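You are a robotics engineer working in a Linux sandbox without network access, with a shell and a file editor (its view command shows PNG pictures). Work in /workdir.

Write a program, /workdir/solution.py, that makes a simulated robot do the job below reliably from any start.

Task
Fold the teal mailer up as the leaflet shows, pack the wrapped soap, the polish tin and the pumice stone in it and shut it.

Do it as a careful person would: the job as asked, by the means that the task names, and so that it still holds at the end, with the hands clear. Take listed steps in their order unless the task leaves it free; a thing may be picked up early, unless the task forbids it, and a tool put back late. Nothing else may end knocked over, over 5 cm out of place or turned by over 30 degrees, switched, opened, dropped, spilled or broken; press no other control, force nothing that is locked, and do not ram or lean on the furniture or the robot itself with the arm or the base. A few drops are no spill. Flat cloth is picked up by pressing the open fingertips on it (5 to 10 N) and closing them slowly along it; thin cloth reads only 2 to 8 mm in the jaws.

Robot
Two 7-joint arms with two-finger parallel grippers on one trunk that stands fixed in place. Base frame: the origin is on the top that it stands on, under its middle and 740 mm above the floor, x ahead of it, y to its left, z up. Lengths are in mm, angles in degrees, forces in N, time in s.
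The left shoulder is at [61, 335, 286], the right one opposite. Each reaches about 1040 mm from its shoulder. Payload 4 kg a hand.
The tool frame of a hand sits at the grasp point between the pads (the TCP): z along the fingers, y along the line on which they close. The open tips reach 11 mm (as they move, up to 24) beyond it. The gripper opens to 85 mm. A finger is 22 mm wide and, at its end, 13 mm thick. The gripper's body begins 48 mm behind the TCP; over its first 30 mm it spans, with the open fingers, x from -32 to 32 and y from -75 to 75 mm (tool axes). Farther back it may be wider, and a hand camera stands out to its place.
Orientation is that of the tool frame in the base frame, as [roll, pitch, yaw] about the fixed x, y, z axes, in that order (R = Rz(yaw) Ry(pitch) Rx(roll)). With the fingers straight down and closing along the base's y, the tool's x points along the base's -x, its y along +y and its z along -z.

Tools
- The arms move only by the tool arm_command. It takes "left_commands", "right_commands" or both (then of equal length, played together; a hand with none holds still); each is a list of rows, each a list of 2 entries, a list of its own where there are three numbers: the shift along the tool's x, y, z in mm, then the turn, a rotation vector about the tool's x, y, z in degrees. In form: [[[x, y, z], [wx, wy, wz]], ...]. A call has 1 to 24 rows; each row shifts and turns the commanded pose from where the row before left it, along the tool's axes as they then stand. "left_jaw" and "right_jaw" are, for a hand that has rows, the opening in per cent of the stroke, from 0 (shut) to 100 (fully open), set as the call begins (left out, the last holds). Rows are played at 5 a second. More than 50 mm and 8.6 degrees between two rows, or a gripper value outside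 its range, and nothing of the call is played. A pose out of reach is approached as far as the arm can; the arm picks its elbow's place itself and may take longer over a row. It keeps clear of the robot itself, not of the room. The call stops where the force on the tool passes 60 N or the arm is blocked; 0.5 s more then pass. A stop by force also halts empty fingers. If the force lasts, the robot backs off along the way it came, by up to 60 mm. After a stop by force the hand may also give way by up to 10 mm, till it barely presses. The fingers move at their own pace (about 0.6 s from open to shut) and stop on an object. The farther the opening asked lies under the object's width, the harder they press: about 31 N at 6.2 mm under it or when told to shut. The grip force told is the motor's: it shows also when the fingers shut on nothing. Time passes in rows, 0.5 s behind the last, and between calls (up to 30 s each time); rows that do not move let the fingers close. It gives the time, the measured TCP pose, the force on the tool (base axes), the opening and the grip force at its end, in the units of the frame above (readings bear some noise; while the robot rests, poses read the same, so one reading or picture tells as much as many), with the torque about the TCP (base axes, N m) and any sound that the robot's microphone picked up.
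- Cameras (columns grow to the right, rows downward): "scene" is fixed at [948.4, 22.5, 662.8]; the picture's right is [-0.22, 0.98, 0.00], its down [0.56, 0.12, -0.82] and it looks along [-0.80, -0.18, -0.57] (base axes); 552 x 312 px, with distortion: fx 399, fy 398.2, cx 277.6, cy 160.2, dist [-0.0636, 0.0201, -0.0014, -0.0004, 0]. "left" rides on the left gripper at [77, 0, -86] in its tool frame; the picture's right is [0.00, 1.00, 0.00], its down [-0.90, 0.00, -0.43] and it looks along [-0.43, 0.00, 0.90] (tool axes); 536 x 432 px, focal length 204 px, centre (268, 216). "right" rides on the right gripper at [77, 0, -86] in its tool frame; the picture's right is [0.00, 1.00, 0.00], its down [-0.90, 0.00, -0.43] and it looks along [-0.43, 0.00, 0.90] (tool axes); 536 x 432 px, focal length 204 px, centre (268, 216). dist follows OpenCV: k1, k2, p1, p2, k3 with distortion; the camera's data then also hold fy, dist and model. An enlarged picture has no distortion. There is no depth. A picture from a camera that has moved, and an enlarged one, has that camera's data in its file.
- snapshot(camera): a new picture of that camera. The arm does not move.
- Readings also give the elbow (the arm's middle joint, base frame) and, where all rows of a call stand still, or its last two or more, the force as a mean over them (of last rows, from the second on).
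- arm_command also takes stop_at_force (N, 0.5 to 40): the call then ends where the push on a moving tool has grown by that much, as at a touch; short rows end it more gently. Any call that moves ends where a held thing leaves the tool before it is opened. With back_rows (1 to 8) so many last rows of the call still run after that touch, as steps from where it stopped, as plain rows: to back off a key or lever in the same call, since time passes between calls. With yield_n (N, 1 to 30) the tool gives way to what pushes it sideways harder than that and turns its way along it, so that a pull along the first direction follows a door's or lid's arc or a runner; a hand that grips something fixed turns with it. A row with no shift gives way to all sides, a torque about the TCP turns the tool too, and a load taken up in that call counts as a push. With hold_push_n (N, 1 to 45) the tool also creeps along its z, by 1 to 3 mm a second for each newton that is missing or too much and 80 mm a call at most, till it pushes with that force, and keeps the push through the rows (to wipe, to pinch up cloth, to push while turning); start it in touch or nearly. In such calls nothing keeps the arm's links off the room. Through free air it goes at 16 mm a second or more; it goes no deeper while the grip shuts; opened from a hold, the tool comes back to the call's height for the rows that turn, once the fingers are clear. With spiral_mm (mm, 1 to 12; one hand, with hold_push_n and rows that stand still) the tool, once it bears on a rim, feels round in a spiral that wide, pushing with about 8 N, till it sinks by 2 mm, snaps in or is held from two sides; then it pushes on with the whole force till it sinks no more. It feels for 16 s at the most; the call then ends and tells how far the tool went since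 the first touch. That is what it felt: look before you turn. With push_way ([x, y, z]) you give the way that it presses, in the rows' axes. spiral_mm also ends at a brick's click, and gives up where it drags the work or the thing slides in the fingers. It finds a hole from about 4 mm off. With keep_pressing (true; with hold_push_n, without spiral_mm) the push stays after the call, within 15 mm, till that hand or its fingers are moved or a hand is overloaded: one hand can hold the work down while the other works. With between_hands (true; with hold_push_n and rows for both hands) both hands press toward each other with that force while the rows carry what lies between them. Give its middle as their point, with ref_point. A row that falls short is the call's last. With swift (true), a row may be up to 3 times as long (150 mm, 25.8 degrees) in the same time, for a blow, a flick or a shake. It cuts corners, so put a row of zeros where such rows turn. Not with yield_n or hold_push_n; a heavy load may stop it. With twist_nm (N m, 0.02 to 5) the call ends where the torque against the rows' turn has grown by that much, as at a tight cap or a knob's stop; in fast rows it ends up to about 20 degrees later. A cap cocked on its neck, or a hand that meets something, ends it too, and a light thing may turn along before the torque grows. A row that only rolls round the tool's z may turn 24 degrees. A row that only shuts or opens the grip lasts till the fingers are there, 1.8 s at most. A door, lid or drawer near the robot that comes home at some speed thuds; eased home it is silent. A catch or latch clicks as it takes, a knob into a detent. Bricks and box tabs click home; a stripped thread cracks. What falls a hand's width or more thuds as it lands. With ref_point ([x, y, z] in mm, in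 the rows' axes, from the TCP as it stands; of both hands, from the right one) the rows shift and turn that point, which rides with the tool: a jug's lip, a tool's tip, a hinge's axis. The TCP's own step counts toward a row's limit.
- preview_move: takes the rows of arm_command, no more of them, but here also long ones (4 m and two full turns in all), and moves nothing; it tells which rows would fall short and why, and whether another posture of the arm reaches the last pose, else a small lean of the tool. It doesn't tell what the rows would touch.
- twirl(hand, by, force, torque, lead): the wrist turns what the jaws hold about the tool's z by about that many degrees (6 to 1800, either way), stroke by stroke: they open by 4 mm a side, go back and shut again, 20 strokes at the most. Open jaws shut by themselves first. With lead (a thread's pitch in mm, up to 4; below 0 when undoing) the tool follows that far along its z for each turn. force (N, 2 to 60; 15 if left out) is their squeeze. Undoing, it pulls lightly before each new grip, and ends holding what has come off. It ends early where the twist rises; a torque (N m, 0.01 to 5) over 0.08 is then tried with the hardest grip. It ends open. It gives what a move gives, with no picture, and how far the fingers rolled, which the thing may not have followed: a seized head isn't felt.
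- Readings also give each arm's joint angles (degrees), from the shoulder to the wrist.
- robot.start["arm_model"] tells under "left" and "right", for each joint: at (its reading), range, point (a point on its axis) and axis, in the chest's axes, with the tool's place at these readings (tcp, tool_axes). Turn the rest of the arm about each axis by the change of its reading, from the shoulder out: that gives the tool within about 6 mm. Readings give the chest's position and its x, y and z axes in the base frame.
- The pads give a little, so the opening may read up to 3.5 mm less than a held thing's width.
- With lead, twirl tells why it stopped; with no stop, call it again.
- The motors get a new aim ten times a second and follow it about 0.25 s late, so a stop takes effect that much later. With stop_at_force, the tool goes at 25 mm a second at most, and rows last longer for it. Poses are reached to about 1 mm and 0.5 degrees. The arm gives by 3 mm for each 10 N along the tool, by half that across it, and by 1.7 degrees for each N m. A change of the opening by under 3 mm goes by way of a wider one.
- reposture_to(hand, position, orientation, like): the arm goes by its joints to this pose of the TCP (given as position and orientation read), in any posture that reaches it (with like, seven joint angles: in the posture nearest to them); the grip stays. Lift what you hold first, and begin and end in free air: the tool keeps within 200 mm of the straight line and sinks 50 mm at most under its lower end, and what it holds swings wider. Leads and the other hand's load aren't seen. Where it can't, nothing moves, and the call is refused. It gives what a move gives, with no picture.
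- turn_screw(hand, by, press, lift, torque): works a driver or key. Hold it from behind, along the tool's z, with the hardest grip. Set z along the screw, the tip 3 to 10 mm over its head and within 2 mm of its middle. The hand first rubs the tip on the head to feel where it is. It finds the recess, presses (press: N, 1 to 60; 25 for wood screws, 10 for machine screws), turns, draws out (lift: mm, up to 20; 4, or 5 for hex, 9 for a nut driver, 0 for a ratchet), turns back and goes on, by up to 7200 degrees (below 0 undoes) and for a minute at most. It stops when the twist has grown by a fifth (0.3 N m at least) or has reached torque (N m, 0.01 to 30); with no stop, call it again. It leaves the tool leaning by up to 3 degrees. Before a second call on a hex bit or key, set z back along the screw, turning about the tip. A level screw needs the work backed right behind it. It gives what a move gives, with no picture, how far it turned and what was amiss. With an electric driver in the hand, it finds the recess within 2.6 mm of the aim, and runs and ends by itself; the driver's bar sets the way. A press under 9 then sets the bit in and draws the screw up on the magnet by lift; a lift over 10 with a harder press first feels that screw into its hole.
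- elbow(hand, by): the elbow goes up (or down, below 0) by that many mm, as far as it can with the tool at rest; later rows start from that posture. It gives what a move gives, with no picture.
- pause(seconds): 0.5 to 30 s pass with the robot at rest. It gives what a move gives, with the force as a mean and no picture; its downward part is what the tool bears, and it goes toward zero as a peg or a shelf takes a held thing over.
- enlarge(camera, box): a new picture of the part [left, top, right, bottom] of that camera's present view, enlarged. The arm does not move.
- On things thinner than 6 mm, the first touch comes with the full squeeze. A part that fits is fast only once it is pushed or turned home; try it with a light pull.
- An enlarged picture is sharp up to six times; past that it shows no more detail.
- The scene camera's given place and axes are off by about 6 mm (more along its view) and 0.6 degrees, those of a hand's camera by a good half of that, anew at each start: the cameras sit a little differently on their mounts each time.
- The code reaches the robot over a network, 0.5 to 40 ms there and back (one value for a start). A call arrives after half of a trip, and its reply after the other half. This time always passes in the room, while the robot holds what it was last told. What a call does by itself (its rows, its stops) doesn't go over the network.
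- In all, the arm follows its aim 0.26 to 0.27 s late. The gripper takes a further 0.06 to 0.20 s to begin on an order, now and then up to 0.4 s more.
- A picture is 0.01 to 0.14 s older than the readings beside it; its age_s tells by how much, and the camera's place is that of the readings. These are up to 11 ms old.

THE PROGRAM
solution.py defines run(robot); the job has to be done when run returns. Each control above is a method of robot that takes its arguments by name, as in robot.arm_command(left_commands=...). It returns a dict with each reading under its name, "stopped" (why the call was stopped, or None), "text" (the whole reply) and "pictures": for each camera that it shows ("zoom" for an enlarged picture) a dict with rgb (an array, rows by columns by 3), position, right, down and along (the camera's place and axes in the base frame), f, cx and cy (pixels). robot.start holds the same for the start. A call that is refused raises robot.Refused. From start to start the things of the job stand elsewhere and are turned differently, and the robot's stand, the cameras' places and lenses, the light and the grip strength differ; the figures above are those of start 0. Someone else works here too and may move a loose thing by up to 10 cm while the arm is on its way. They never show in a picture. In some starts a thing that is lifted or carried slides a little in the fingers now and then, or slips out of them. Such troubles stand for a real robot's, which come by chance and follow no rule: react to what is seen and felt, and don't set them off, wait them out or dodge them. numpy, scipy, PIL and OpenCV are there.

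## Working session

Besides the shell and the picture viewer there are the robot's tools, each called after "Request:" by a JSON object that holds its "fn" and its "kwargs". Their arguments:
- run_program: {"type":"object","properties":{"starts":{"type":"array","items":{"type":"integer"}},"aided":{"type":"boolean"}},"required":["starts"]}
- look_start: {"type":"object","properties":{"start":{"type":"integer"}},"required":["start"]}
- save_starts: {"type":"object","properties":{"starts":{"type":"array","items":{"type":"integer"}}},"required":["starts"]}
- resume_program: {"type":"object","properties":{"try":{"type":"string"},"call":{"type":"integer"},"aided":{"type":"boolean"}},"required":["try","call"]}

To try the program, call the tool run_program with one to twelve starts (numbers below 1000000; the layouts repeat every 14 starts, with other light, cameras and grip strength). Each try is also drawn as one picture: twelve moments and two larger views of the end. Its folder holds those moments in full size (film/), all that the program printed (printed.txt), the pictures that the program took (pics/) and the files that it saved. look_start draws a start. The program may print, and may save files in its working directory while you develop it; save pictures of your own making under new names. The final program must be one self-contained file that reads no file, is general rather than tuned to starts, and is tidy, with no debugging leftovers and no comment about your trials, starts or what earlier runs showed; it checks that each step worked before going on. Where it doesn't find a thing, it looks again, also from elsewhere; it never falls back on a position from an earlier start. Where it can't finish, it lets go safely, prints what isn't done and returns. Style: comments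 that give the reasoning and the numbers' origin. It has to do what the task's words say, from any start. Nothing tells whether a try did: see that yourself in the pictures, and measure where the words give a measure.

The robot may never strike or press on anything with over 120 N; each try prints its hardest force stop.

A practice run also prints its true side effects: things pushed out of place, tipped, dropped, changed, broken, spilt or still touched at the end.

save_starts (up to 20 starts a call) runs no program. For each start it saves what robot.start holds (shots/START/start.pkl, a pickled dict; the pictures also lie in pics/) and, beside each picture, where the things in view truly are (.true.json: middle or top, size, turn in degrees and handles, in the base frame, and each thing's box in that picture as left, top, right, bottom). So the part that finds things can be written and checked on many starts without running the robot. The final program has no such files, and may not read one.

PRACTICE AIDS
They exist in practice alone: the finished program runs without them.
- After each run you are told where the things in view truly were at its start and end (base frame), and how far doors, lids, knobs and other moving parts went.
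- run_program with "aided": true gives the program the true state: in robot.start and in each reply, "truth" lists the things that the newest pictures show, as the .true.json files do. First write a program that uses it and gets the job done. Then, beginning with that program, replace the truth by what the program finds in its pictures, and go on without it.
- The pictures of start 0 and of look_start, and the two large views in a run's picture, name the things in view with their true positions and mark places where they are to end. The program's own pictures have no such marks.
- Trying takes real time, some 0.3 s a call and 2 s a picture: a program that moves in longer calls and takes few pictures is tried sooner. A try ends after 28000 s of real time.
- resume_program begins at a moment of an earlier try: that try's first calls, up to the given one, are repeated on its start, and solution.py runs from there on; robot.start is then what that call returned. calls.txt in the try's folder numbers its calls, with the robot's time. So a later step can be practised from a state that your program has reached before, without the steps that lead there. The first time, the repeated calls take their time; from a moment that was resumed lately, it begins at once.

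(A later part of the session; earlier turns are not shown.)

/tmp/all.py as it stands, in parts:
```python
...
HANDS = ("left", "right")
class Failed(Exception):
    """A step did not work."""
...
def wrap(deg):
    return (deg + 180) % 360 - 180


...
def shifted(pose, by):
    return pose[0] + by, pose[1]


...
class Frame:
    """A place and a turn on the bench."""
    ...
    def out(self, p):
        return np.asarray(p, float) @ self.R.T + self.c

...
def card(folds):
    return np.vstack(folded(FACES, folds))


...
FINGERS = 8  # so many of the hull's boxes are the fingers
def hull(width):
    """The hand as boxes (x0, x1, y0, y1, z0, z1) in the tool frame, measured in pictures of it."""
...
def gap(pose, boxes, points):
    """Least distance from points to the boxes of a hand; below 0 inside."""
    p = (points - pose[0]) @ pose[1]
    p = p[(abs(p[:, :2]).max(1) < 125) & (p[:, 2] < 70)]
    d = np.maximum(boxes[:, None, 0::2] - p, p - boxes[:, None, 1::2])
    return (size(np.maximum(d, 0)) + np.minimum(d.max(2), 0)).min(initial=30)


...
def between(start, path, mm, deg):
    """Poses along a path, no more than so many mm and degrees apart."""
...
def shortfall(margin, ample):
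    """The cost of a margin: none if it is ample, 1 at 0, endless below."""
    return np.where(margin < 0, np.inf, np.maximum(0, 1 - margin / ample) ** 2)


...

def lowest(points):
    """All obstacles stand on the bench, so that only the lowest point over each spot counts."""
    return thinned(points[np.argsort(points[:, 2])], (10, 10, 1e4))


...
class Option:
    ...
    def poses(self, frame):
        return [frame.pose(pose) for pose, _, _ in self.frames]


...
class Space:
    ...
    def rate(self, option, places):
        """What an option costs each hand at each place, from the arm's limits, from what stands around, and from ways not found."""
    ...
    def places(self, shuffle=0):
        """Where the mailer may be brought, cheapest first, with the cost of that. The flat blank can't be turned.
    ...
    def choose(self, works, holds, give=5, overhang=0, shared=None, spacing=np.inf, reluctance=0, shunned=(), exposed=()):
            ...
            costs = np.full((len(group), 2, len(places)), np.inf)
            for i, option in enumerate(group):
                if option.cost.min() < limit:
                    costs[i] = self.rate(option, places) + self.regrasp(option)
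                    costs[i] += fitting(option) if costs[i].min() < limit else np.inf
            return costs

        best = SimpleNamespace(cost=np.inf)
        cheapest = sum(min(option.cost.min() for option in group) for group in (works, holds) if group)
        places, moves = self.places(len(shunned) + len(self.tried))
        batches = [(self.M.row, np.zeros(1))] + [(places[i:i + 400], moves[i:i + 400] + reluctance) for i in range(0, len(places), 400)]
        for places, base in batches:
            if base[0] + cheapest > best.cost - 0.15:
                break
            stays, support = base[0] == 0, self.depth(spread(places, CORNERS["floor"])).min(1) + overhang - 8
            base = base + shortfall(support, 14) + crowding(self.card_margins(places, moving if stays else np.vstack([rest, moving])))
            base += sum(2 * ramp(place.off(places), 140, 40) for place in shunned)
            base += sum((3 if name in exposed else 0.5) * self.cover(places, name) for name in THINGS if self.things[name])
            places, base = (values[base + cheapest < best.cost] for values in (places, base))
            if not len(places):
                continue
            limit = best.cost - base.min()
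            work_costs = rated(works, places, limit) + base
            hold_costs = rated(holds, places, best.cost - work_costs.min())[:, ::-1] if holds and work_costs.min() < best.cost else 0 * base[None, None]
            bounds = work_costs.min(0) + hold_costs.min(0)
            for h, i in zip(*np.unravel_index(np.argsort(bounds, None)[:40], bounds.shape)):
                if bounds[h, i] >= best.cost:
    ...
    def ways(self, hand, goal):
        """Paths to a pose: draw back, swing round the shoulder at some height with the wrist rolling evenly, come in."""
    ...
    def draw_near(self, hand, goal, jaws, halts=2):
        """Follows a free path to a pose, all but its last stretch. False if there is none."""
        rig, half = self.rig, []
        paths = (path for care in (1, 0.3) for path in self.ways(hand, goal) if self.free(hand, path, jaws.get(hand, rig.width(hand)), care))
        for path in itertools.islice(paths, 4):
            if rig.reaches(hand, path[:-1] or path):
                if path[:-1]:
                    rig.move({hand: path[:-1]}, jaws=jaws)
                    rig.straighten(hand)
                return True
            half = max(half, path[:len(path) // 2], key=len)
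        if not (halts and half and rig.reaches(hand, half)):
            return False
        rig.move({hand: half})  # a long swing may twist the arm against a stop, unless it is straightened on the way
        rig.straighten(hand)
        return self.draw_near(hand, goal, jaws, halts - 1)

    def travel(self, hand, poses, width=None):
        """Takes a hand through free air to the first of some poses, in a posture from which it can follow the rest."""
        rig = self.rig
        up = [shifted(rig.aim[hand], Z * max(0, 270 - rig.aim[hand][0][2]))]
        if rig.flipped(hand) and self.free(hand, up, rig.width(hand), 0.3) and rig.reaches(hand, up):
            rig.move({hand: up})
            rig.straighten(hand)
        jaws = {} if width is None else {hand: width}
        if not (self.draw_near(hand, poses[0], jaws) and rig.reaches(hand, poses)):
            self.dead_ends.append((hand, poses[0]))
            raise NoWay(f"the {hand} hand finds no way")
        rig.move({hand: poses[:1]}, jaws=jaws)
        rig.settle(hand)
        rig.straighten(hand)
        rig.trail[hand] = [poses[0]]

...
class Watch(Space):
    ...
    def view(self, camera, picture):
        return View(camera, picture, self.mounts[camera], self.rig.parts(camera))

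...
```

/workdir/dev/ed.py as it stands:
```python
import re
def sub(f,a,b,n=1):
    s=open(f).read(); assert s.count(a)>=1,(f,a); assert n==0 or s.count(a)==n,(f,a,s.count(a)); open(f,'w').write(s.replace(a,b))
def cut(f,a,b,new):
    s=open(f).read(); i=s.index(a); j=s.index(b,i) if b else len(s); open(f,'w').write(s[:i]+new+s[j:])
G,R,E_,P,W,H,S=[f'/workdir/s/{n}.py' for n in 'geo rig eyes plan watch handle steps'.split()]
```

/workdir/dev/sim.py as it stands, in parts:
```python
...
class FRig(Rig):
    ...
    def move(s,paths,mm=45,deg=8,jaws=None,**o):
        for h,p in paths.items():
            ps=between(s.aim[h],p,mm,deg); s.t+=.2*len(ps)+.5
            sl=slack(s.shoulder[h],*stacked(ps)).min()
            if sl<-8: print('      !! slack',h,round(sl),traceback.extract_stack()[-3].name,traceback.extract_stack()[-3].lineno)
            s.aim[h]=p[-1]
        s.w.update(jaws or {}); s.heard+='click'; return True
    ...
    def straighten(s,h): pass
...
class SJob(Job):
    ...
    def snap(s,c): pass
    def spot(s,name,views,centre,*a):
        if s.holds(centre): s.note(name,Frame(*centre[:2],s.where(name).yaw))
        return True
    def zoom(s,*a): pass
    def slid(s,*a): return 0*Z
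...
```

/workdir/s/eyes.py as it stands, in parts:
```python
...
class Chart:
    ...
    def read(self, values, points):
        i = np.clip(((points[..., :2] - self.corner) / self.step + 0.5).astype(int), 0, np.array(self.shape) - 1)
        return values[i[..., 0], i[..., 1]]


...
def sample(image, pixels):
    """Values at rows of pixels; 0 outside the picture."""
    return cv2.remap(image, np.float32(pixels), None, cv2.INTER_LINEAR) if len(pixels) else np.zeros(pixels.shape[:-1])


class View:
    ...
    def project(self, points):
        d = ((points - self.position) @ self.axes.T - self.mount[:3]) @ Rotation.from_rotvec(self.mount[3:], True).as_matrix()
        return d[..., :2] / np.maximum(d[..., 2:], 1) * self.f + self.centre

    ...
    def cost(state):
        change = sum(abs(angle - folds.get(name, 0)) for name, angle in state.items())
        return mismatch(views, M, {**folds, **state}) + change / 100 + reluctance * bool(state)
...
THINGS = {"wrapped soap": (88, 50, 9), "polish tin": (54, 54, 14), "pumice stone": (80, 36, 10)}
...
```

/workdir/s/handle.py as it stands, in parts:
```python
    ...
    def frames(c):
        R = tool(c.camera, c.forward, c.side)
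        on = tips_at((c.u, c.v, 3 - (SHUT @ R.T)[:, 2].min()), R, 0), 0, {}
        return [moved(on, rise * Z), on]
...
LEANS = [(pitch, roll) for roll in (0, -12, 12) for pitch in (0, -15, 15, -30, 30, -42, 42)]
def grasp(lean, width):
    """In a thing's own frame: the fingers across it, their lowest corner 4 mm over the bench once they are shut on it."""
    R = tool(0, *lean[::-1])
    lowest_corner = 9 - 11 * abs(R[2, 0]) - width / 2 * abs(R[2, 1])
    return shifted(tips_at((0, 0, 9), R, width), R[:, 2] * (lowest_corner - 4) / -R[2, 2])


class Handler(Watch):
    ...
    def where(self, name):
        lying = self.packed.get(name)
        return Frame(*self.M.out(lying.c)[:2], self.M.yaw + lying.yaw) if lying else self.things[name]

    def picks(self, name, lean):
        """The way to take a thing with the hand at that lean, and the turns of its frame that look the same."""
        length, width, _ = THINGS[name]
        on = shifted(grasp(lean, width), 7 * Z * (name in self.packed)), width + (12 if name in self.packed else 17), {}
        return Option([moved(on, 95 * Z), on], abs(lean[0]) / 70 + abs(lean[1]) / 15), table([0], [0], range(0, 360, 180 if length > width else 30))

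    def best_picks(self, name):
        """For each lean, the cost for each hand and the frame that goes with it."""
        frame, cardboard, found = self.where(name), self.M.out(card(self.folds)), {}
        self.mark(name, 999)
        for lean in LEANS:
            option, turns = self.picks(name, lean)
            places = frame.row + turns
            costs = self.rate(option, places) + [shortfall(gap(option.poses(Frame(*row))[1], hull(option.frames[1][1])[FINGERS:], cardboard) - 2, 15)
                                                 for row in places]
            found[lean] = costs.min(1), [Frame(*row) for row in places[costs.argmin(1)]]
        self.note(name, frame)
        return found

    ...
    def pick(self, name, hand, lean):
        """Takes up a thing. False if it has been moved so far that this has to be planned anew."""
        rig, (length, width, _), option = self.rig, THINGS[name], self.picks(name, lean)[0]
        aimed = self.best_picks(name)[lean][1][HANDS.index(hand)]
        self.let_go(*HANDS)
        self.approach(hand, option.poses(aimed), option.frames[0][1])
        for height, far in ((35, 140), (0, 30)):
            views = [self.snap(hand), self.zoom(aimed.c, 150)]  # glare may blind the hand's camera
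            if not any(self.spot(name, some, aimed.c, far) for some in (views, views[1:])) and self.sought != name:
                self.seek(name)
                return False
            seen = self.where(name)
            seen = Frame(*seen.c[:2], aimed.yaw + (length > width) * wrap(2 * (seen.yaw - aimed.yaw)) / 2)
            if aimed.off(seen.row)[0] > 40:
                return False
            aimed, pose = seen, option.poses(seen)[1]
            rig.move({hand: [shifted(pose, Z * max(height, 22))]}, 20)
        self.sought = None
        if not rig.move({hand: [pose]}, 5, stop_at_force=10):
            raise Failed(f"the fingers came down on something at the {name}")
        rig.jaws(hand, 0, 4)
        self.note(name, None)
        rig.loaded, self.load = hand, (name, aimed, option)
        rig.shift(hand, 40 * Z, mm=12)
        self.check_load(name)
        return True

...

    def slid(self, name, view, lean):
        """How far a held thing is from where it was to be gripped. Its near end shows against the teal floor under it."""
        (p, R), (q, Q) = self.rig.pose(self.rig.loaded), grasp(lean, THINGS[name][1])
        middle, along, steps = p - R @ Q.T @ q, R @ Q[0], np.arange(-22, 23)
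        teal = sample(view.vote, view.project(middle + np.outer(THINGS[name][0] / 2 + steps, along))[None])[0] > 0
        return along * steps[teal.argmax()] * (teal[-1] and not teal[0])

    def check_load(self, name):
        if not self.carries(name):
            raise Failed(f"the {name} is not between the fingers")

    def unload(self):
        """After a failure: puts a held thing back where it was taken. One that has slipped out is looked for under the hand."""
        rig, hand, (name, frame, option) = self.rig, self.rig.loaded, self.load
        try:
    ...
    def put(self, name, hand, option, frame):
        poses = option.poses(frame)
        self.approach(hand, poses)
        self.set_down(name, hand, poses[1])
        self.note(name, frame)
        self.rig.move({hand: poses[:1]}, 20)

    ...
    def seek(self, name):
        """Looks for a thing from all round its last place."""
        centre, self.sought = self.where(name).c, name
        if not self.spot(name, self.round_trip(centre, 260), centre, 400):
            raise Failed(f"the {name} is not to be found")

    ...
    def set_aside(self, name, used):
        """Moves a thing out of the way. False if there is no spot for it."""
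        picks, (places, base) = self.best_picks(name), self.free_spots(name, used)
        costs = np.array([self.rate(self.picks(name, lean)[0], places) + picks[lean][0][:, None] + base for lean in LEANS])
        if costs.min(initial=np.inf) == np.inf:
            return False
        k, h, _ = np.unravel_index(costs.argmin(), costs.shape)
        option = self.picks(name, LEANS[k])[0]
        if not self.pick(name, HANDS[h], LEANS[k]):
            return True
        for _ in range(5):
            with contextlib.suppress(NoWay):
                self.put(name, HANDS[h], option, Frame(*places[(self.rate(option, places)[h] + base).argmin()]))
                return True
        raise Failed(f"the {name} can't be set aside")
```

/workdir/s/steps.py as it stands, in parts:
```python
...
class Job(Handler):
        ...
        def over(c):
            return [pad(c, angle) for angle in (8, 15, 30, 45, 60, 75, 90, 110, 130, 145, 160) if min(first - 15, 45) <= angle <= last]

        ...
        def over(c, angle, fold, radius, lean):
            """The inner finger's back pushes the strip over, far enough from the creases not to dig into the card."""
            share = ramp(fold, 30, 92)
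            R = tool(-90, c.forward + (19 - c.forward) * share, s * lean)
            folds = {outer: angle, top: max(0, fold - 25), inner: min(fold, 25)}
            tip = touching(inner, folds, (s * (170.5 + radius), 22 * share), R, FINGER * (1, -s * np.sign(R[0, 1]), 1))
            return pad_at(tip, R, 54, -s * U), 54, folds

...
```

View /tmp/v.png

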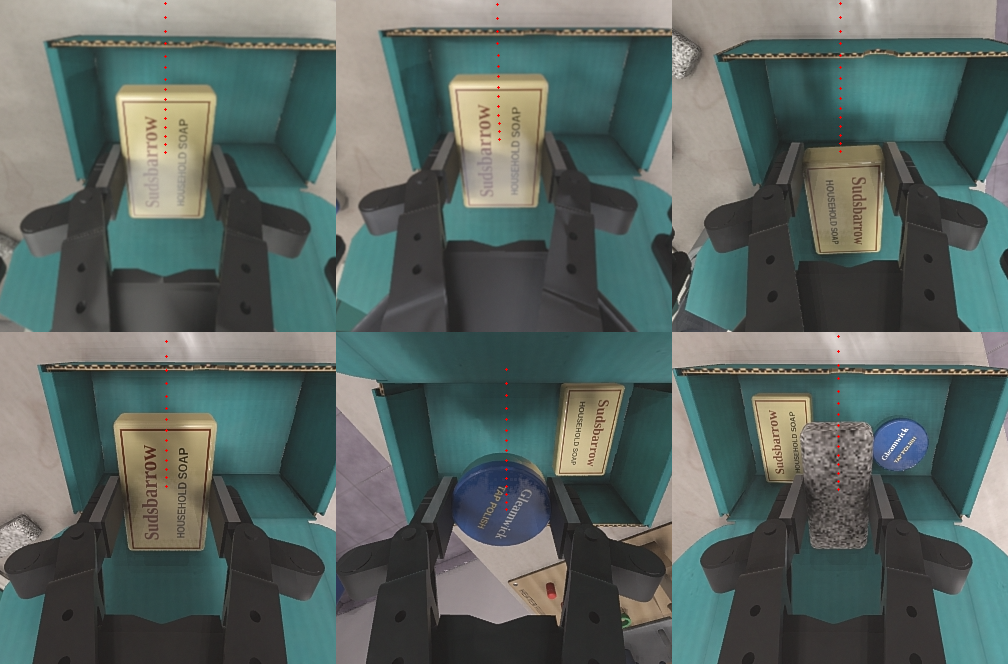

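```bash
cd /workdir && cp -r s backup/s_080 && cat > /tmp/e.py <<'E'
exec(open('dev/ed.py').read())
cut(H,'    def slid(self','    def check_load','''    def slid(self, name, view, lean):
        """How far a held thing is from where it was to be gripped. At least one of its ends shows against the teal under it."""
        (p, R), (q, Q) = self.rig.pose(self.rig.loaded), grasp(lean, THINGS[name][1])
        lying, found = R @ Q.T, []
        for way, height in ((1, 2), (-1, 18)):  # the camera sees the near end's lower edge and the far end's upper one
            line = p + (np.outer(way * np.arange(90), U) + height * Z - q) @ lying.T
            teal = sample(view.vote, view.project(line)[None])[0] > 0
            found += [way * (teal.argmax() - THINGS[name][0] / 2)] * bool(teal.any())
        off = min(found, key=abs, default=0)
        if abs(off) > 20:
            raise Failed(f"the {name} has slid in the fingers")
        return off * lying[:, 0]

''')
cut(H,'        for height, far in ((35, 140), (0, 30)):','        self.sought = None','''        far = 30 if name in self.packed else 140
        for height in (35, 22, 22, 22):  # down to just over the thing, till it stays where it is
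            views = [self.snap(hand), self.zoom(aimed.c, 150)]  # glare may blind the hand's camera
            if not any(self.spot(name, some, aimed.c, far) for some in (views, views[1:])) and self.sought != name:
                self.seek(name)
                return False
            seen = self.where(name)
            seen = Frame(*seen.c[:2], aimed.yaw + (length > width) * wrap(2 * (seen.yaw - aimed.yaw)) / 2)
            off, aimed, pose = aimed.off(seen.row)[0], seen, option.poses(seen)[1]
            if off > 40:
                return False
            rig.move({hand: [shifted(pose, Z * height)]}, 20)
            if height < 35 and off < 12:
                break
''')
sub(H,'''    def best_picks(self, name):
        """For each lean, the cost for each hand and the frame that goes with it."""
        frame, cardboard, found = self.where(name), self.M.out(card(self.folds)), {}
''','''    def cramped(self, option, place):
        """The cost of how near a hand comes to the card on its way down to a thing. A touch on the lid tips the mailer over."""
        (above, on), boxes = option.poses(Frame(*place)), hull(option.frames[1][1])[FINGERS:]
        cardboard = self.M.out(card(self.folds))
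        return shortfall(min(gap(pose, boxes, cardboard) for pose in [above] + between(above, [on], 35, 10)) - 2, 15)

    def best_picks(self, name):
        """For each lean, the cost for each hand and the frame that goes with it."""
        frame, found = self.where(name), {}
''')
sub(H,'''            costs = self.rate(option, places) + [shortfall(gap(option.poses(Frame(*row))[1], hull(option.frames[1][1])[FINGERS:], cardboard) - 2, 15)
                                                 for row in places]
''','''            costs = self.rate(option, places)
            costs += [self.cramped(option, place) if np.isfinite(cost).any() else 0 for place, cost in zip(places, costs.T)]
''')
cut(H,'        costs = np.array([self.rate(self.picks(name, lean)[0], places) + picks',None,'''        ways = [self.picks(name, lean)[0] for lean in LEANS]
        costs = np.array([self.rate(way, places) + picks[lean][0][:, None] + base for way, lean in zip(ways, LEANS)])
        best = cheapest(costs, lambda k, h, i: self.cramped(ways[k], places[i]))
        if best is None:
            return False
        k, h, _ = best
        if not self.pick(name, HANDS[h], LEANS[k]):
            return True
        for _ in range(5):
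            best = cheapest(self.rate(ways[k], places)[h] + base, lambda i: self.cramped(ways[k], places[i]))
            with contextlib.suppress(NoWay):
                if best:
                    self.put(name, HANDS[h], ways[k], Frame(*places[best]))
                    return True
        raise Failed(f"the {name} can't be set aside")
''')
sub(P,'''def lowest(points):''','''def cheapest(costs, extra):
    """The index at which a cost and its extra, which is slow to work out, are least. None if all are endless."""
    least, best = np.inf, None
    for index in zip(*np.unravel_index(np.argsort(costs, None)[:1500], costs.shape)):
        if costs[index] >= least:
            break
        total = costs[index] + extra(*index)
        if total < least:
            least, best = total, index
    return best


def lowest(points):''')
sub(P,'cheapest = sum(min(option.cost.min()','floor = sum(min(option.cost.min()')
sub(P,'base[0] + cheapest >','base[0] + floor >')
sub(P,'values[base + cheapest <','values[base + floor <')
sub(P,'''                if path[:-1]:
                    rig.move({hand: path[:-1]}, jaws=jaws)
                    rig.straighten(hand)
                return True''','''                rig.swing(hand, path[:-1], jaws)
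                return True''')
sub(P,'''        rig.move({hand: half})  # a long swing may twist the arm against a stop, unless it is straightened on the way
        rig.straighten(hand)
''','''        rig.swing(hand, half, {})  # a long swing may twist the arm against a stop, unless it is straightened on the way
''')
sub(P,'''        jaws = {} if width is None else {hand: width}
''','''        rig.straighten(hand)
        jaws = {} if width is None else {hand: width}
''')
sub(P,'''            rig.move({hand: up})
            rig.straighten(hand)
''','''            rig.move({hand: up})
''')
s=open(R).read()
s+='''
    def swing(self, hand, path, jaws):
        """Goes through free air by stages, since an elbow that is left behind would sink against the mast."""
        for first in range(0, len(path), 4):
            self.move({hand: path[first:first + 4]}, jaws=jaws)
            self.straighten(hand)
'''
open(R,'w').write(s)
E
python3 /tmp/e.py && ./b && cat simall && sed -n 1,200p dev/sim.py | head -120
```

```text
built
#!/bin/bash
# simall "A layouts" "B layouts" [flags]
cd /workdir; (OMP_NUM_THREADS=1 python3 dev/sim.py $1 $3 > /tmp/oA 2>&1 &  OMP_NUM_THREADS=1 python3 dev/sim.py $2 $3 > /tmp/oB 2>&1; wait); cat /tmp/oA /tmp/oB | cut -c1-200 | awk '$0!~/^  [a-z ]/ || /->\[-?[0-9]*, -?[0-9]*\]|NOWAY|False| [2-9]\.[0-9][0-9] [lr] |!!|cpu/'
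import sys,time,traceback
src=''.join(open(f'/workdir/s/{f}.py').read() for f in ('geo','rig','eyes','plan','watch','handle','steps'))
open('/tmp/all.py','w').write(src); exec(compile(src,'/tmp/all.py','exec'))
exec(open('/workdir/dev/dbg.py').read())
VERB='-v' in sys.argv; STOP=int(([a[2:] for a in sys.argv if a[:2]=='-s']+[99])[0])
def short(c): return c and ' '.join(f'{k[:3]}={v}' for k,v in vars(c).items() if k not in('force','thickness'))
class FRig(Rig):
    def __init__(s,st,now):
        super().__init__(SimpleNamespace(start=st)); s.now=now; s.aim={h:Rig.pose(s,h) for h in HANDS}; s.w=dict.fromkeys(HANDS,85); s.t=0
    def pose(s,h): return s.aim[h] if hasattr(s,'aim') else Rig.pose(s,h)
    def parts(s,c): return []
    def call(s,name,**k): s.t+=k.get('seconds',0)
    def move(s,paths,mm=45,deg=8,jaws=None,**o):
        for h,p in paths.items():
            ps=between(s.aim[h],p,mm,deg); s.t+=.2*len(ps)+.5
            sl=slack(s.shoulder[h],*stacked(ps)).min()
            if sl<-8: print('      !! slack',h,round(sl),traceback.extract_stack()[-3].name,traceback.extract_stack()[-3].lineno)
            s.aim[h]=p[-1]
        s.w.update(jaws or {}); s.heard+='click'; return True
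    def width(s,h):
        if s.w[h]==0 and s.loaded==h: return THINGS[s.job.load[0]][1]
        if s.w[h]==0 and s.job.grips[h]: return s.job.grips[h].thickness
        return s.w[h] or 2
    def bear(s,h,f): return -14*Z if f==20 and not s.job.grips[h] else 0*Z
    def reaches(s,h,p): return True
    def settle(s,h): pass
    def straighten(s,h): pass
def diag(s,works,holds,give=5,overhang=0,shared=None,**k):
    rest=card(s.folds); print('folds',s.folds)
    moved = [state[size(state - rest) > 4] for state in (card({**s.folds, **folds}) for _, _, folds in works[0].frames)]
    moving, held = thinned(np.vstack(moved), 6), thinned(np.vstack([rest, *moved[:shared]]), 6)
    places,_=s.places(); places=places[:1500]
    for o in works[:24]:
        print('W',short(o.choice),'gaps',np.array([gap(pose, hull(width)[FINGERS:], card({**s.folds, **folds})) for pose, width, folds in o.frames]).round(),'rate',s.rate(o,places).min(1).round(2),s.rate(o,s.M.row)[:,0].round(2))
    ok=[o for o in holds if gap(o.frames[-1][0], hull(o.frames[-1][1])[FINGERS:], held)>1.5]
    print('holds fitting',len(ok),'of',len(holds))
    res=[]
    for w in works[::max(1,len(works)//20)]:
        for h in ok[::max(1,len(ok)//40)]:
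            res.append((min(hand_gap(pose,width,*h.frames[-1][:2]) for pose,width,_ in w.frames[:shared]),short(w.choice),short(h.choice)))
    for r in sorted(res)[::-1][:8]: print(r)
    print('card',crowding(s.card_margins(places,np.vstack([rest,moving]))).min(), dict(zip(OBSTACLES,s.card_margins(s.M.row,moving)[0].round())))
class SJob(Job):
    def __init__(s,rig):
        super().__init__(rig); rig.job=s
    def survey(s):
        s.__dict__.update(W); s.M=Frame(*M0); [s.note(k,None if r is None else Frame(*r)) for k,r in T0.items() if k not in s.packed]; s.things.update({k:None for k in s.packed})
    def look(s,*h,states=({},)):
        s.folds.update(states[0]); s.views=[None]
        if ('back ear',1) in states[0]: s.folds['back']=72
    def snap(s,c): pass
    def spot(s,name,views,centre,*a):
        if s.holds(centre): s.note(name,Frame(*centre[:2],s.where(name).yaw))
        return True
    def zoom(s,*a): pass
    def slid(s,*a): return 0*Z
    views=[None]
    def bite(s,*a): return 0*Z
    def choose(s,*a,**k):
        t=time.time()
        try: p=super().choose(*a,**k); s.last=p
        except Failed:
            if '-d' in sys.argv: diag(s,*a,**k); sys.exit()
            raise
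        if '-D' in sys.argv and p.cost>2: diag(s,*a,**k)
        if VERB: print(f'      plan {p.cost:.2f} at {p.place.row[0]} {"stay" if p.place is s.M else ""} {p.hand} [{short(p.work.choice)}] hold [{p.hold and short(p.hold.choice)}] {time.time()-t:.1f}s')
        return p
    def bring(s,leg):
        s.notes.append(f'carry{leg.hand[0].upper()}({leg.cost:.1f})->{leg.places[-1].round().astype(int).tolist()}'); super().bring(leg)
    def set_aside(s,name,used):
        r=super().set_aside(name,used); s.notes.append(f'{name[-5:]}->{r and s.things[name].c[:2].round().astype(int).tolist()}'); return r
    def reassess(s): pass
    def travel(s,hand,poses,width=None):
        try: return super().travel(hand,poses,width)
        except Failed:
            s.notes.append('NOWAY'+hand[0]+':'+traceback.extract_stack()[-3].name)
            if '-t' in sys.argv and traceback.extract_stack()[-2].name!='go_to_best':
                rig=s.rig; partner=other(hand); w=rig.width(hand) if width is None else width
                print('NO WAY',hand,'from',rig.aim[hand][0].round(),round(bearing(rig.aim[hand][1][:,0])),'to',poses[0][0].round(),round(bearing(poses[0][1][:,0])),poses[0][1][:,2].round(2),'partner',rig.aim[partner][0].round(),rig.aim[partner][1][:,2].round(2),s.grips[partner] and short(s.grips[partner]),s.M.row[0])
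                for path in list(s.ways(hand,poses[0]))[::9][:4]:
                    ps=[rig.aim[hand]]+between(rig.aim[hand],path,30,10); p,R=stacked(ps); cb=s.M.out(card(s.folds))
                    f=lambda m:'%d(%d,%d)@%.1f'%(m.min(),m[0],m[-1],m.argmin()/len(m))
                    am=s.arm_margins(hand,p,R); mg=s.margins(skin_at(round(w))@R.transpose(0,2,1)+p[:,None])
                    print('   slack',f(am[:,0]),'mast',f(am[:,1]),list(OBSTACLES)[mg.min(0).argmin()],f(mg[:,mg.min(0).argmin()]),'arm',f(arm_gap(s.arm(hand,p,R),s.arm(partner,*rig.aim[partner]))),'card',f(np.array([gap(q,hull(w),cb) for q in ps])),'hand',f(np.array([hand_gap(q,w,rig.aim[partner],rig.width(partner)) for q in ps])))
            raise
    def complete(s,stage):
        s.g=getattr(s,'g',0)+1
        return s.g<=STOP and super().complete(stage)
    def attempt(s,step):
        s.notes=[]; s.last=None; t=time.time(); super().attempt(step)
        if s.last and (VERB or s.notes or s.last.cost>1.3): print(f'  {step.name[-22:]:22} {s.last.cost:.2f} {s.last.hand[0]} {time.time()-t:.0f}s',*s.notes)
Job=SJob
_print=print
def print(*a,**k):
    if not(isinstance(a[0],str) and a[0]=='Not done:'): _print(*a,**k)
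def load(n):
    if ':' not in n: return (*pickle.load(open(f'/workdir/dev/w{n}.pkl','rb')),None)
    d,k=n.split(':'); d='/workdir/runs/'+d; st=pickle.load(open(d+'/start.pkl','rb')); _,W,M0,T0,aim,_,_=pickle.load(open(d+'/state%02d.pkl'%int(k),'rb'))
    b,W['bare'],W['near']=pickle.load(open(d+'/world.pkl','rb')); W['beside']=np.float32(b); W['packed']=fixp(W['packed']); W.pop('g',0); W.pop('share',0)
    return st,st,W,M0,T0,aim
def make(n):
    global W,M0,T0
    st,now,W,M0,T0,aim=load(n); g=FRig(st,now); g.aim=aim or g.aim; j=Job(g); j.survey(); j.notes=[]; j.last=None; return j
for n in [a for a in sys.argv[1:] if a[0]!='-']:
    st,now,W,M0,T0,aim=load(n)
    g=FRig(st,now); g.aim=aim or g.aim; Rig_=Rig; Rig=lambda r:g; t=time.time(); print('== layout',n,M0.round())
    try: run(None)
    except Exception: traceback.print_exc()
    Rig=Rig_; print('  cpu',round(time.time()-t),'robot',round(g.t),flush=True)
```

```bash
cd /workdir && ./simall "0 2 6" "7 13 4"
```

```text
== layout 0 [ 136. -167.   48.]
  fold the front wall    1.68 r 9s  soap->[150, 230] carryL(0.2)->[196, -137, 48]
  cpu 67 robot 676
== layout 2 [ 203. -387.   98.]
  lift the front wall    2.12 l 3s
  fold the back wall     2.22 l 16s stone->[190, -50] carryR(0.6)->[276, -290, 0] carryR(-0.2)->[258, -204, -5]
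  ll the first side wall 1.09 l 14s carryR(0.2)->[300, -459, 120] carryR(-0.2)->[248, -458, 120]  soap->[30, -610] carryR(0.7)->[287, -435, 120] carryR(0.0)->[288, -315, 90]
  cpu 70 robot 709
== layout 6 [ 164. -127.   28.]
  raise the back wall    0.91 r 17s  soap->[190, 250] carryL(0.7)->[224, -125, 120] carryL(0.0)->[311, -77, 135]
  cpu 73 robot 697
== layout 7 [ 166. -194.   46.]
  fold the front wall    2.14 r 4s carryL(0.2)->[226, -179, 46]
  raise the back wall    0.94 r 19s stone->[230, 150] carryL(0.7)->[254, -152, 105] carryL(0.0)->[312, -75, 135]
  pack the wrapped soap  0.32 l 1s  soap->[390, -10]
  cpu 84 robot 694
== layout 13 [ 270. -368.   89.]
  pack the polish tin    2.02 r 1s
  pack the pumice stone  0.45 l 2s stone->[110, -130]
  cpu 56 robot 645
== layout 4 [242. -51.  87.]
  lift the front wall    2.33 l 3s
  cpu 49 robot 592
```

Request:
{"fn": "run_program", "kwargs": {"starts": [45,46,49,50], "aided": true}}

```text
start 45: the program ran to its end; ended at 1073 s after 866 calls; force stops 1, the hardest at 62 N; side effects: none; picture: runs/081_start45/film.png
truly, at the start (base frame, mm): teal mailer middle [266.0, -64.0, 2.0], turned 79.0 degrees; wrapped soap middle [292.0, 239.0, 9.0], turned -12.0 degrees; teal mailer inside top [263.0, -63.0, 3.0], turned 79.0 degrees; polish tin middle [206.0, 323.0, 9.0], turned -16.0 degrees; pumice stone middle [157.0, 201.0, 9.0], turned 19.0 degrees; teal mailer right front ear middle [375.0, 42.0, 2.0], turned to -0.0 degrees (shut 90.0, open 0.0); teal mailer right outer wall middle [292.0, 67.0, 2.0], turned to 0.0 degrees (shut 90.0, open 0.0); teal mailer right wall top middle [299.0, 100.0, 2.0], turned to 0.0 degrees (shut 90.0, open 0.0); teal mailer front wall middle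 [352.0, -81.0, 2.0], turned to -0.0 degrees (shut 90.0, open 0.0); teal mailer right inner wall middle [306.0, 133.0, 2.0], turned to 0.0 degrees (shut 90.0, open 0.0); brass thumb nut middle [295.0, 515.0, 18.0], turned 90.0 degrees; terminal cap middle [295.0, 450.0, 13.0], turned 90.0 degrees; terminal cap middle [295.0, 395.0, 13.0], turned 90.0 degrees; teal mailer right back ear middle [207.0, 75.0, 2.0], turned to 0.0 degrees (shut 90.0, open 0.0); teal mailer back wall middle [181.0, -47.0, 2.0], turned to -0.0 degrees (shut 90.0, open 0.0); clamp bar middle [232.0, 423.0, 14.0], turned 90.0 degrees
truly, at the end (base frame, mm): teal mailer middle [245.0, 23.0, 2.0], turned 104.0 degrees; terminal cap middle [295.0, 395.0, 13.0], turned 90.0 degrees; terminal cap middle [295.0, 450.0, 13.0], turned 90.0 degrees; teal mailer left wall top middle [269.0, -74.0, 63.0], turned to 81.7 degrees (shut 90.0, open 0.0); clamp bar middle [232.0, 423.0, 14.0], turned 90.0 degrees; teal mailer left front ear middle [300.0, -66.0, 31.0], turned to 89.5 degrees (shut 90.0, open 0.0); brass thumb nut middle [295.0, 515.0, 18.0], turned 90.0 degrees; heating element middle [155.0, 395.0, 68.0], turned 90.0 degrees; teal mailer left outer wall middle [270.0, -77.0, 32.0], turned to 89.6 degrees (shut 90.0, open 0.0); teal mailer left inner wall middle [268.0, -70.0, 34.0], turned to 97.5 degrees (shut 90.0, open 0.0); teal mailer left lid wing middle [266.0, -64.0, 38.0], turned to 96.8 degrees (shut 90.0, open 0.0); teal mailer right front ear middle [251.0, 128.0, 31.0], turned to 89.5 degrees (shut 90.0, open 0.0); teal mailer right wall top middle [220.0, 120.0, 63.0], turned to 77.2 degrees (shut 90.0, open 0.0); heating element middle [155.0, 460.0, 68.0], turned 90.0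 degrees; anode seal middle [230.0, 515.0, 16.0], turned 90.0 degrees; teal mailer right outer wall middle [219.0, 123.0, 32.0], turned to 89.7 degrees (shut 90.0, open 0.0)
truly, parts that move: teal mailer right front ear turns from 90 (shut) to 0 (open) degrees: -0 at the start, -39.7 to 166.1 on the way, 89.5 at the end; teal mailer right outer wall turns from 90 (shut) to 0 (open) degrees: 0 at the start, -0.2 to 90.5 on the way, 89.7 at the end; teal mailer right wall top turns from 90 (shut) to 0 (open) degrees: 0 at the start, -1.1 to 80.7 on the way, 77.2 at the end; teal mailer front wall turns from 90 (shut) to 0 (open) degrees: -0 at the start, -0 to 149.8 on the way, 89.1 at the end; teal mailer right inner wall turns from 90 (shut) to 0 (open) degrees: 0 at the start, 0 to 110.7 on the way, 101.9 at the end; teal mailer right back ear turns from 90 (shut) to 0 (open) degrees: 0 at the start, -28 to 162.6 on the way, 89.5 at the end; teal mailer back wall turns from 90 (shut) to 0 (open) degrees: -0 at the start, -0 to 155.9 on the way, 91.3 at the end; teal mailer left front ear turns from 90 (shut) to 0 (open) degrees: -0 at the start, -39.7 to 162.6 on the way, 89.5 at the end
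Could not lift the front wall: stopped in row 6 (left hand): the force on the tool passed its limit at 62 N (the readings are from after the stop); the commanded pose is now the measured one
calls 866 pics 159 t 1073 cpu 75

start 46: the program ran to its end; ended at 999 s after 769 calls; force stops 0; side effects: none; picture: runs/081_start46/film.png
truly, at the start (base frame, mm): teal mailer middle [242.0, -51.0, 2.0], turned 87.0 degrees; wrapped soap middle [254.0, 326.0, 9.0], turned -8.0 degrees; teal mailer inside top [238.0, -51.0, 3.0], turned 87.0 degrees; polish tin middle [112.0, 192.0, 9.0], turned 178.0 degrees; pumice stone middle [16.0, 200.0, 9.0], turned -90.0 degrees; teal mailer right front ear middle [334.0, 69.0, 2.0], turned to -0.0 degrees (shut 90.0, open 0.0); teal mailer right outer wall middle [249.0, 83.0, 2.0], turned to -0.0 degrees (shut 90.0, open 0.0); teal mailer front wall middle [329.0, -56.0, 2.0], turned to 0.0 degrees (shut 90.0, open 0.0); teal mailer right wall top middle [250.0, 116.0, 2.0], turned to 0.0 degrees (shut 90.0, open 0.0); teal mailer right inner wall middle [252.0, 150.0, 2.0], turned to 0.0 degrees (shut 90.0, open 0.0); terminal cap middle [345.0, 500.0, 13.0], turned 90.0 degrees; terminal cap middle [345.0, 445.0, 13.0], turned 90.0 degrees; brass thumb nut middle [345.0, 565.0, 18.0], turned 90.0 degrees; teal mailer right back ear middle [163.0, 78.0, 2.0], turned to 0.0 degrees (shut 90.0, open 0.0); clamp bar middle [282.0, 473.0, 14.0], turned 90.0 degrees; heating element middle [205.0, 445.0, 68.0], turned 90.0 degrees
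truly, at the end (base frame, mm): teal mailer middle [267.0, 49.0, 2.0], turned 44.0 degrees; wrapped soap middle [298.0, 92.0, 12.0], turned -45.0 degrees; teal mailer inside top [264.0, 52.0, 3.0], turned 44.0 degrees; pumice stone middle [265.0, 57.0, 12.0], turned -45.0 degrees; teal mailer right wall top middle [339.0, 119.0, 63.0], turned to 77.4 degrees (shut 90.0, open 0.0); heating element middle [205.0, 445.0, 68.0], turned 90.0 degrees; teal mailer right back ear middle [317.0, 141.0, 30.0], turned to 89.5 degrees (shut 90.0, open 0.0); clamp bar middle [282.0, 473.0, 14.0], turned 90.0 degrees; teal mailer right outer wall middle [341.0, 121.0, 32.0], turned to 89.7 degrees (shut 90.0, open 0.0); teal mailer right inner wall middle [336.0, 116.0, 34.0], turned to 101.8 degrees (shut 90.0, open 0.0); teal mailer right lid wing middle [330.0, 112.0, 38.0], turned to 96.1 degrees (shut 90.0, open 0.0); heating element middle [205.0, 510.0, 68.0], turned 90.0 degrees; brass thumb nut middle [345.0, 565.0, 18.0], turned 90.0 degrees; anode seal middle [280.0, 565.0, 16.0], turned 90.0 degrees; ball finial middle [348.0, -388.0, 17.0], turned 90.0 degrees; rod thermostat middle [120.0, 475.0, 79.0], turned 90.0 degrees
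truly, parts that move: teal mailer right front ear turns from 90 (shut) to 0 (open) degrees: -0 at the start, -35.4 to 161.5 on the way, 89.5 at the end; teal mailer right outer wall turns from 90 (shut) to 0 (open) degrees: -0 at the start, -0.1 to 90.5 on the way, 89.7 at the end; teal mailer front wall turns from 90 (shut) to 0 (open) degrees: 0 at the start, 0 to 148.7 on the way, 88.1 at the end; teal mailer right wall top turns from 90 (shut) to 0 (open) degrees: 0 at the start, -0.3 to 81 on the way, 77.4 at the end; teal mailer right inner wall turns from 90 (shut) to 0 (open) degrees: 0 at the start, 0 to 134.1 on the way, 101.8 at the end; teal mailer right back ear turns from 90 (shut) to 0 (open) degrees: 0 at the start, -60 to 161.5 on the way, 89.5 at the end; teal mailer left front ear turns from 90 (shut) to 0 (open) degrees: -0 at the start, -35.4 to 163.1 on the way, 89.5 at the end; teal mailer back wall turns from 90 (shut) to 0 (open) degrees: -0 at the start, -0 to 156.7 on the way, 90.6 at the end
calls 769 pics 146 t 999 cpu 81

start 49: the program ran to its end; ended at 1390 s after 1083 calls; force stops 1, the hardest at 60 N; side effects: none; picture: runs/081_start49/film.png
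truly, at the start (base frame, mm): teal mailer middle [165.0, -195.0, 2.0], turned 46.0 degrees; wrapped soap middle [381.0, 53.0, 9.0], turned 139.0 degrees; teal mailer inside top [163.0, -192.0, 3.0], turned 46.0 degrees; polish tin middle [139.0, 210.0, 9.0], turned 126.0 degrees; pumice stone middle [242.0, 47.0, 9.0], turned -80.0 degrees; heating element middle [388.0, 170.0, 68.0], turned 45.0 degrees; terminal cap middle [487.0, 71.0, 13.0], turned 45.0 degrees; heating element middle [434.0, 216.0, 68.0], turned 45.0 degrees; clamp bar middle [463.0, 136.0, 14.0], turned 45.0 degrees; terminal cap middle [526.0, 110.0, 13.0], turned 45.0 degrees; rod thermostat middle [350.0, 252.0, 79.0], turned 45.0 degrees; brass thumb nut middle [572.0, 156.0, 18.0], turned 45.0 degrees; anode seal middle [526.0, 202.0, 16.0], turned 45.0 degrees; teal mailer right inner wall middle [306.0, -51.0, 2.0], turned to 0.0 degrees (shut 90.0, open 0.0); anode rod middle [413.0, 308.0, 60.0], turned 45.0 degrees; teal mailer right wall top middle [283.0, -75.0, 2.0], turned to 0.0 degrees (shut 90.0, open 0.0)
truly, at the end (base frame, mm): teal mailer middle [250.0, -56.0, 2.0], turned -16.0 degrees; heating element middle [434.0, 216.0, 68.0], turned 45.0 degrees; heater flange middle [622.0, 291.0, 94.0], turned 45.0 degrees; brass thumb nut middle [572.0, 156.0, 18.0], turned 45.0 degrees; anode seal middle [526.0, 202.0, 16.0], turned 45.0 degrees; heating element middle [388.0, 170.0, 68.0], turned 45.0 degrees; anode rod middle [413.0, 308.0, 60.0], turned 45.0 degrees; rod thermostat middle [350.0, 252.0, 79.0], turned 45.0 degrees; terminal cap middle [526.0, 110.0, 13.0], turned 45.0 degrees; clamp bar middle [463.0, 136.0, 14.0], turned 45.0 degrees; terminal cap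 middle [487.0, 71.0, 13.0], turned 45.0 degrees; teal mailer right wall top middle [346.0, -83.0, 63.0], turned to 81.7 degrees (shut 90.0, open 0.0); teal mailer right outer wall middle [349.0, -84.0, 32.0], turned to 89.6 degrees (shut 90.0, open 0.0); teal mailer right inner wall middle [342.0, -82.0, 34.0], turned to 97.5 degrees (shut 90.0, open 0.0); teal mailer back wall middle [265.0, -2.0, 32.0], turned to 91.2 degrees (shut 90.0, open 0.0); teal mailer front wall middle [234.0, -112.0, 32.0], turned to 86.9 degrees (shut 90.0, open 0.0)
truly, parts that move: teal mailer right inner wall turns from 90 (shut) to 0 (open) degrees: 0 at the start, -0.1 to 126 on the way, 97.5 at the end; teal mailer right wall top turns from 90 (shut) to 0 (open) degrees: 0 at the start, -0.4 to 85 on the way, 81.7 at the end; teal mailer right front ear turns from 90 (shut) to 0 (open) degrees: -0 at the start, -17.2 to 163.6 on the way, 89.6 at the end; teal mailer right outer wall turns from 90 (shut) to 0 (open) degrees: 0 at the start, -2.7 to 90.5 on the way, 89.6 at the end; teal mailer right back ear turns from 90 (shut) to 0 (open) degrees: 0 at the start, -18.6 to 164 on the way, 89.5 at the end; teal mailer front wall turns from 90 (shut) to 0 (open) degrees: -0 at the start, -0.2 to 142.5 on the way, 86.9 at the end; teal mailer back wall turns from 90 (shut) to 0 (open) degrees: -0 at the start, -0 to 151.3 on the way, 91.2 at the end; teal mailer right lid wing turns from 90 (shut) to 0 (open) degrees: 0 at the start, 0 to 172 on the way, 96.3 at the end
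Could not fold the front wall: stopped in row 6 (left hand): the force on the tool passed its limit at 60 N (the readings are from after the stop); the commanded pose is now the measured one
calls 1083 pics 191 t 1390 cpu 143

start 50: the program ran to its end; ended at 1113 s after 857 calls; force stops 1, the hardest at 60 N; side effects: none; picture: runs/081_start50/film.png
truly, at the start (base frame, mm): teal mailer middle [213.0, -69.0, 2.0], turned 106.0 degrees; wrapped soap middle [300.0, 222.0, 9.0], turned -36.0 degrees; teal mailer inside top [209.0, -70.0, 3.0], turned 106.0 degrees; polish tin middle [181.0, 285.0, 9.0], turned 132.0 degrees; pumice stone middle [47.0, 163.0, 9.0], turned -20.0 degrees; teal mailer front wall middle [296.0, -44.0, 2.0], turned to 0.0 degrees (shut 90.0, open 0.0); brass thumb nut middle [295.0, 515.0, 18.0], turned 90.0 degrees; terminal cap middle [295.0, 450.0, 13.0], turned 90.0 degrees; terminal cap middle [295.0, 395.0, 13.0], turned 90.0 degrees; teal mailer left front ear middle [330.0, -164.0, 2.0], turned to -0.0 degrees (shut 90.0, open 0.0); teal mailer right front ear middle [260.0, 75.0, 2.0], turned to -0.0 degrees (shut 90.0, open 0.0); heating element middle [155.0, 460.0, 68.0], turned 90.0 degrees; heating element middle [155.0, 395.0, 68.0], turned 90.0 degrees; clamp bar middle [232.0, 423.0, 14.0], turned 90.0 degrees; anode seal middle [230.0, 515.0, 16.0], turned 90.0 degrees; heater flange middle [235.0, 645.0, 94.0], turned 90.0 degrees
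truly, at the end (base frame, mm): teal mailer middle [238.0, -23.0, 2.0], turned 0.0 degrees; ball finial middle [298.0, -438.0, 17.0], turned 90.0 degrees; tall peg middle [225.0, -438.0, 59.0], turned 90.0 degrees; ball finial middle [298.0, -498.0, 17.0], turned 90.0 degrees; tall peg middle [225.0, -495.0, 59.0], turned 90.0 degrees; tall peg middle [160.0, -438.0, 59.0], turned 90.0 degrees; clamp bar middle [232.0, 423.0, 14.0], turned 90.0 degrees; tall peg middle [160.0, -495.0, 59.0], turned 90.0 degrees; teal mailer right wall top middle [338.0, -23.0, 63.0], turned to 77.7 degrees (shut 90.0, open 0.0); heating element middle [155.0, 460.0, 68.0], turned 90.0 degrees; heating element middle [155.0, 395.0, 68.0], turned 90.0 degrees; teal mailer front wall middle [238.0, -79.0, 32.0], turned to 90.6 degrees (shut 90.0, open 0.0); teal mailer right outer wall middle [341.0, -23.0, 32.0], turned to 89.7 degrees (shut 90.0, open 0.0); teal mailer right inner wall middle [334.0, -23.0, 34.0], turned to 101.4 degrees (shut 90.0, open 0.0); teal mailer tuck flap middle [238.0, -75.0, 31.0], turned to 84.5 degrees (shut 90.0, open 0.0); teal mailer right lid wing middle [327.0, -19.0, 38.0], turned to 96.5 degrees (shut 90.0, open 0.0)
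truly, parts that move: teal mailer front wall turns from 90 (shut) to 0 (open) degrees: 0 at the start, 0 to 145.5 on the way, 90.6 at the end; teal mailer left front ear turns from 90 (shut) to 0 (open) degrees: -0 at the start, -25.2 to 165.9 on the way, 89.5 at the end; teal mailer right front ear turns from 90 (shut) to 0 (open) degrees: -0 at the start, -25.2 to 162.8 on the way, 89.5 at the end; teal mailer left inner wall turns from 90 (shut) to 0 (open) degrees: 0 at the start, 0 to 109 on the way, 98.3 at the end; teal mailer left outer wall turns from 90 (shut) to 0 (open) degrees: -0 at the start, -0 to 90.5 on the way, 89.6 at the end; teal mailer back wall turns from 90 (shut) to 0 (open) degrees: -0 at the start, -0.1 to 152.9 on the way, 87.7 at the end; teal mailer left wall top turns from 90 (shut) to 0 (open) degrees: 0 at the start, -1.3 to 89.6 on the way, 81 at the end; teal mailer left back ear turns from 90 (shut) to 0 (open) degrees: 0 at the start, -46.7 to 165.8 on the way, 89.5 at the end
Could not lift the front wall: stopped in row 2 (left hand): the force on the tool passed its limit at 60 N (the readings are from after the stop); the commanded pose is now the measured one
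calls 857 pics 159 t 1114 cpu 80
```

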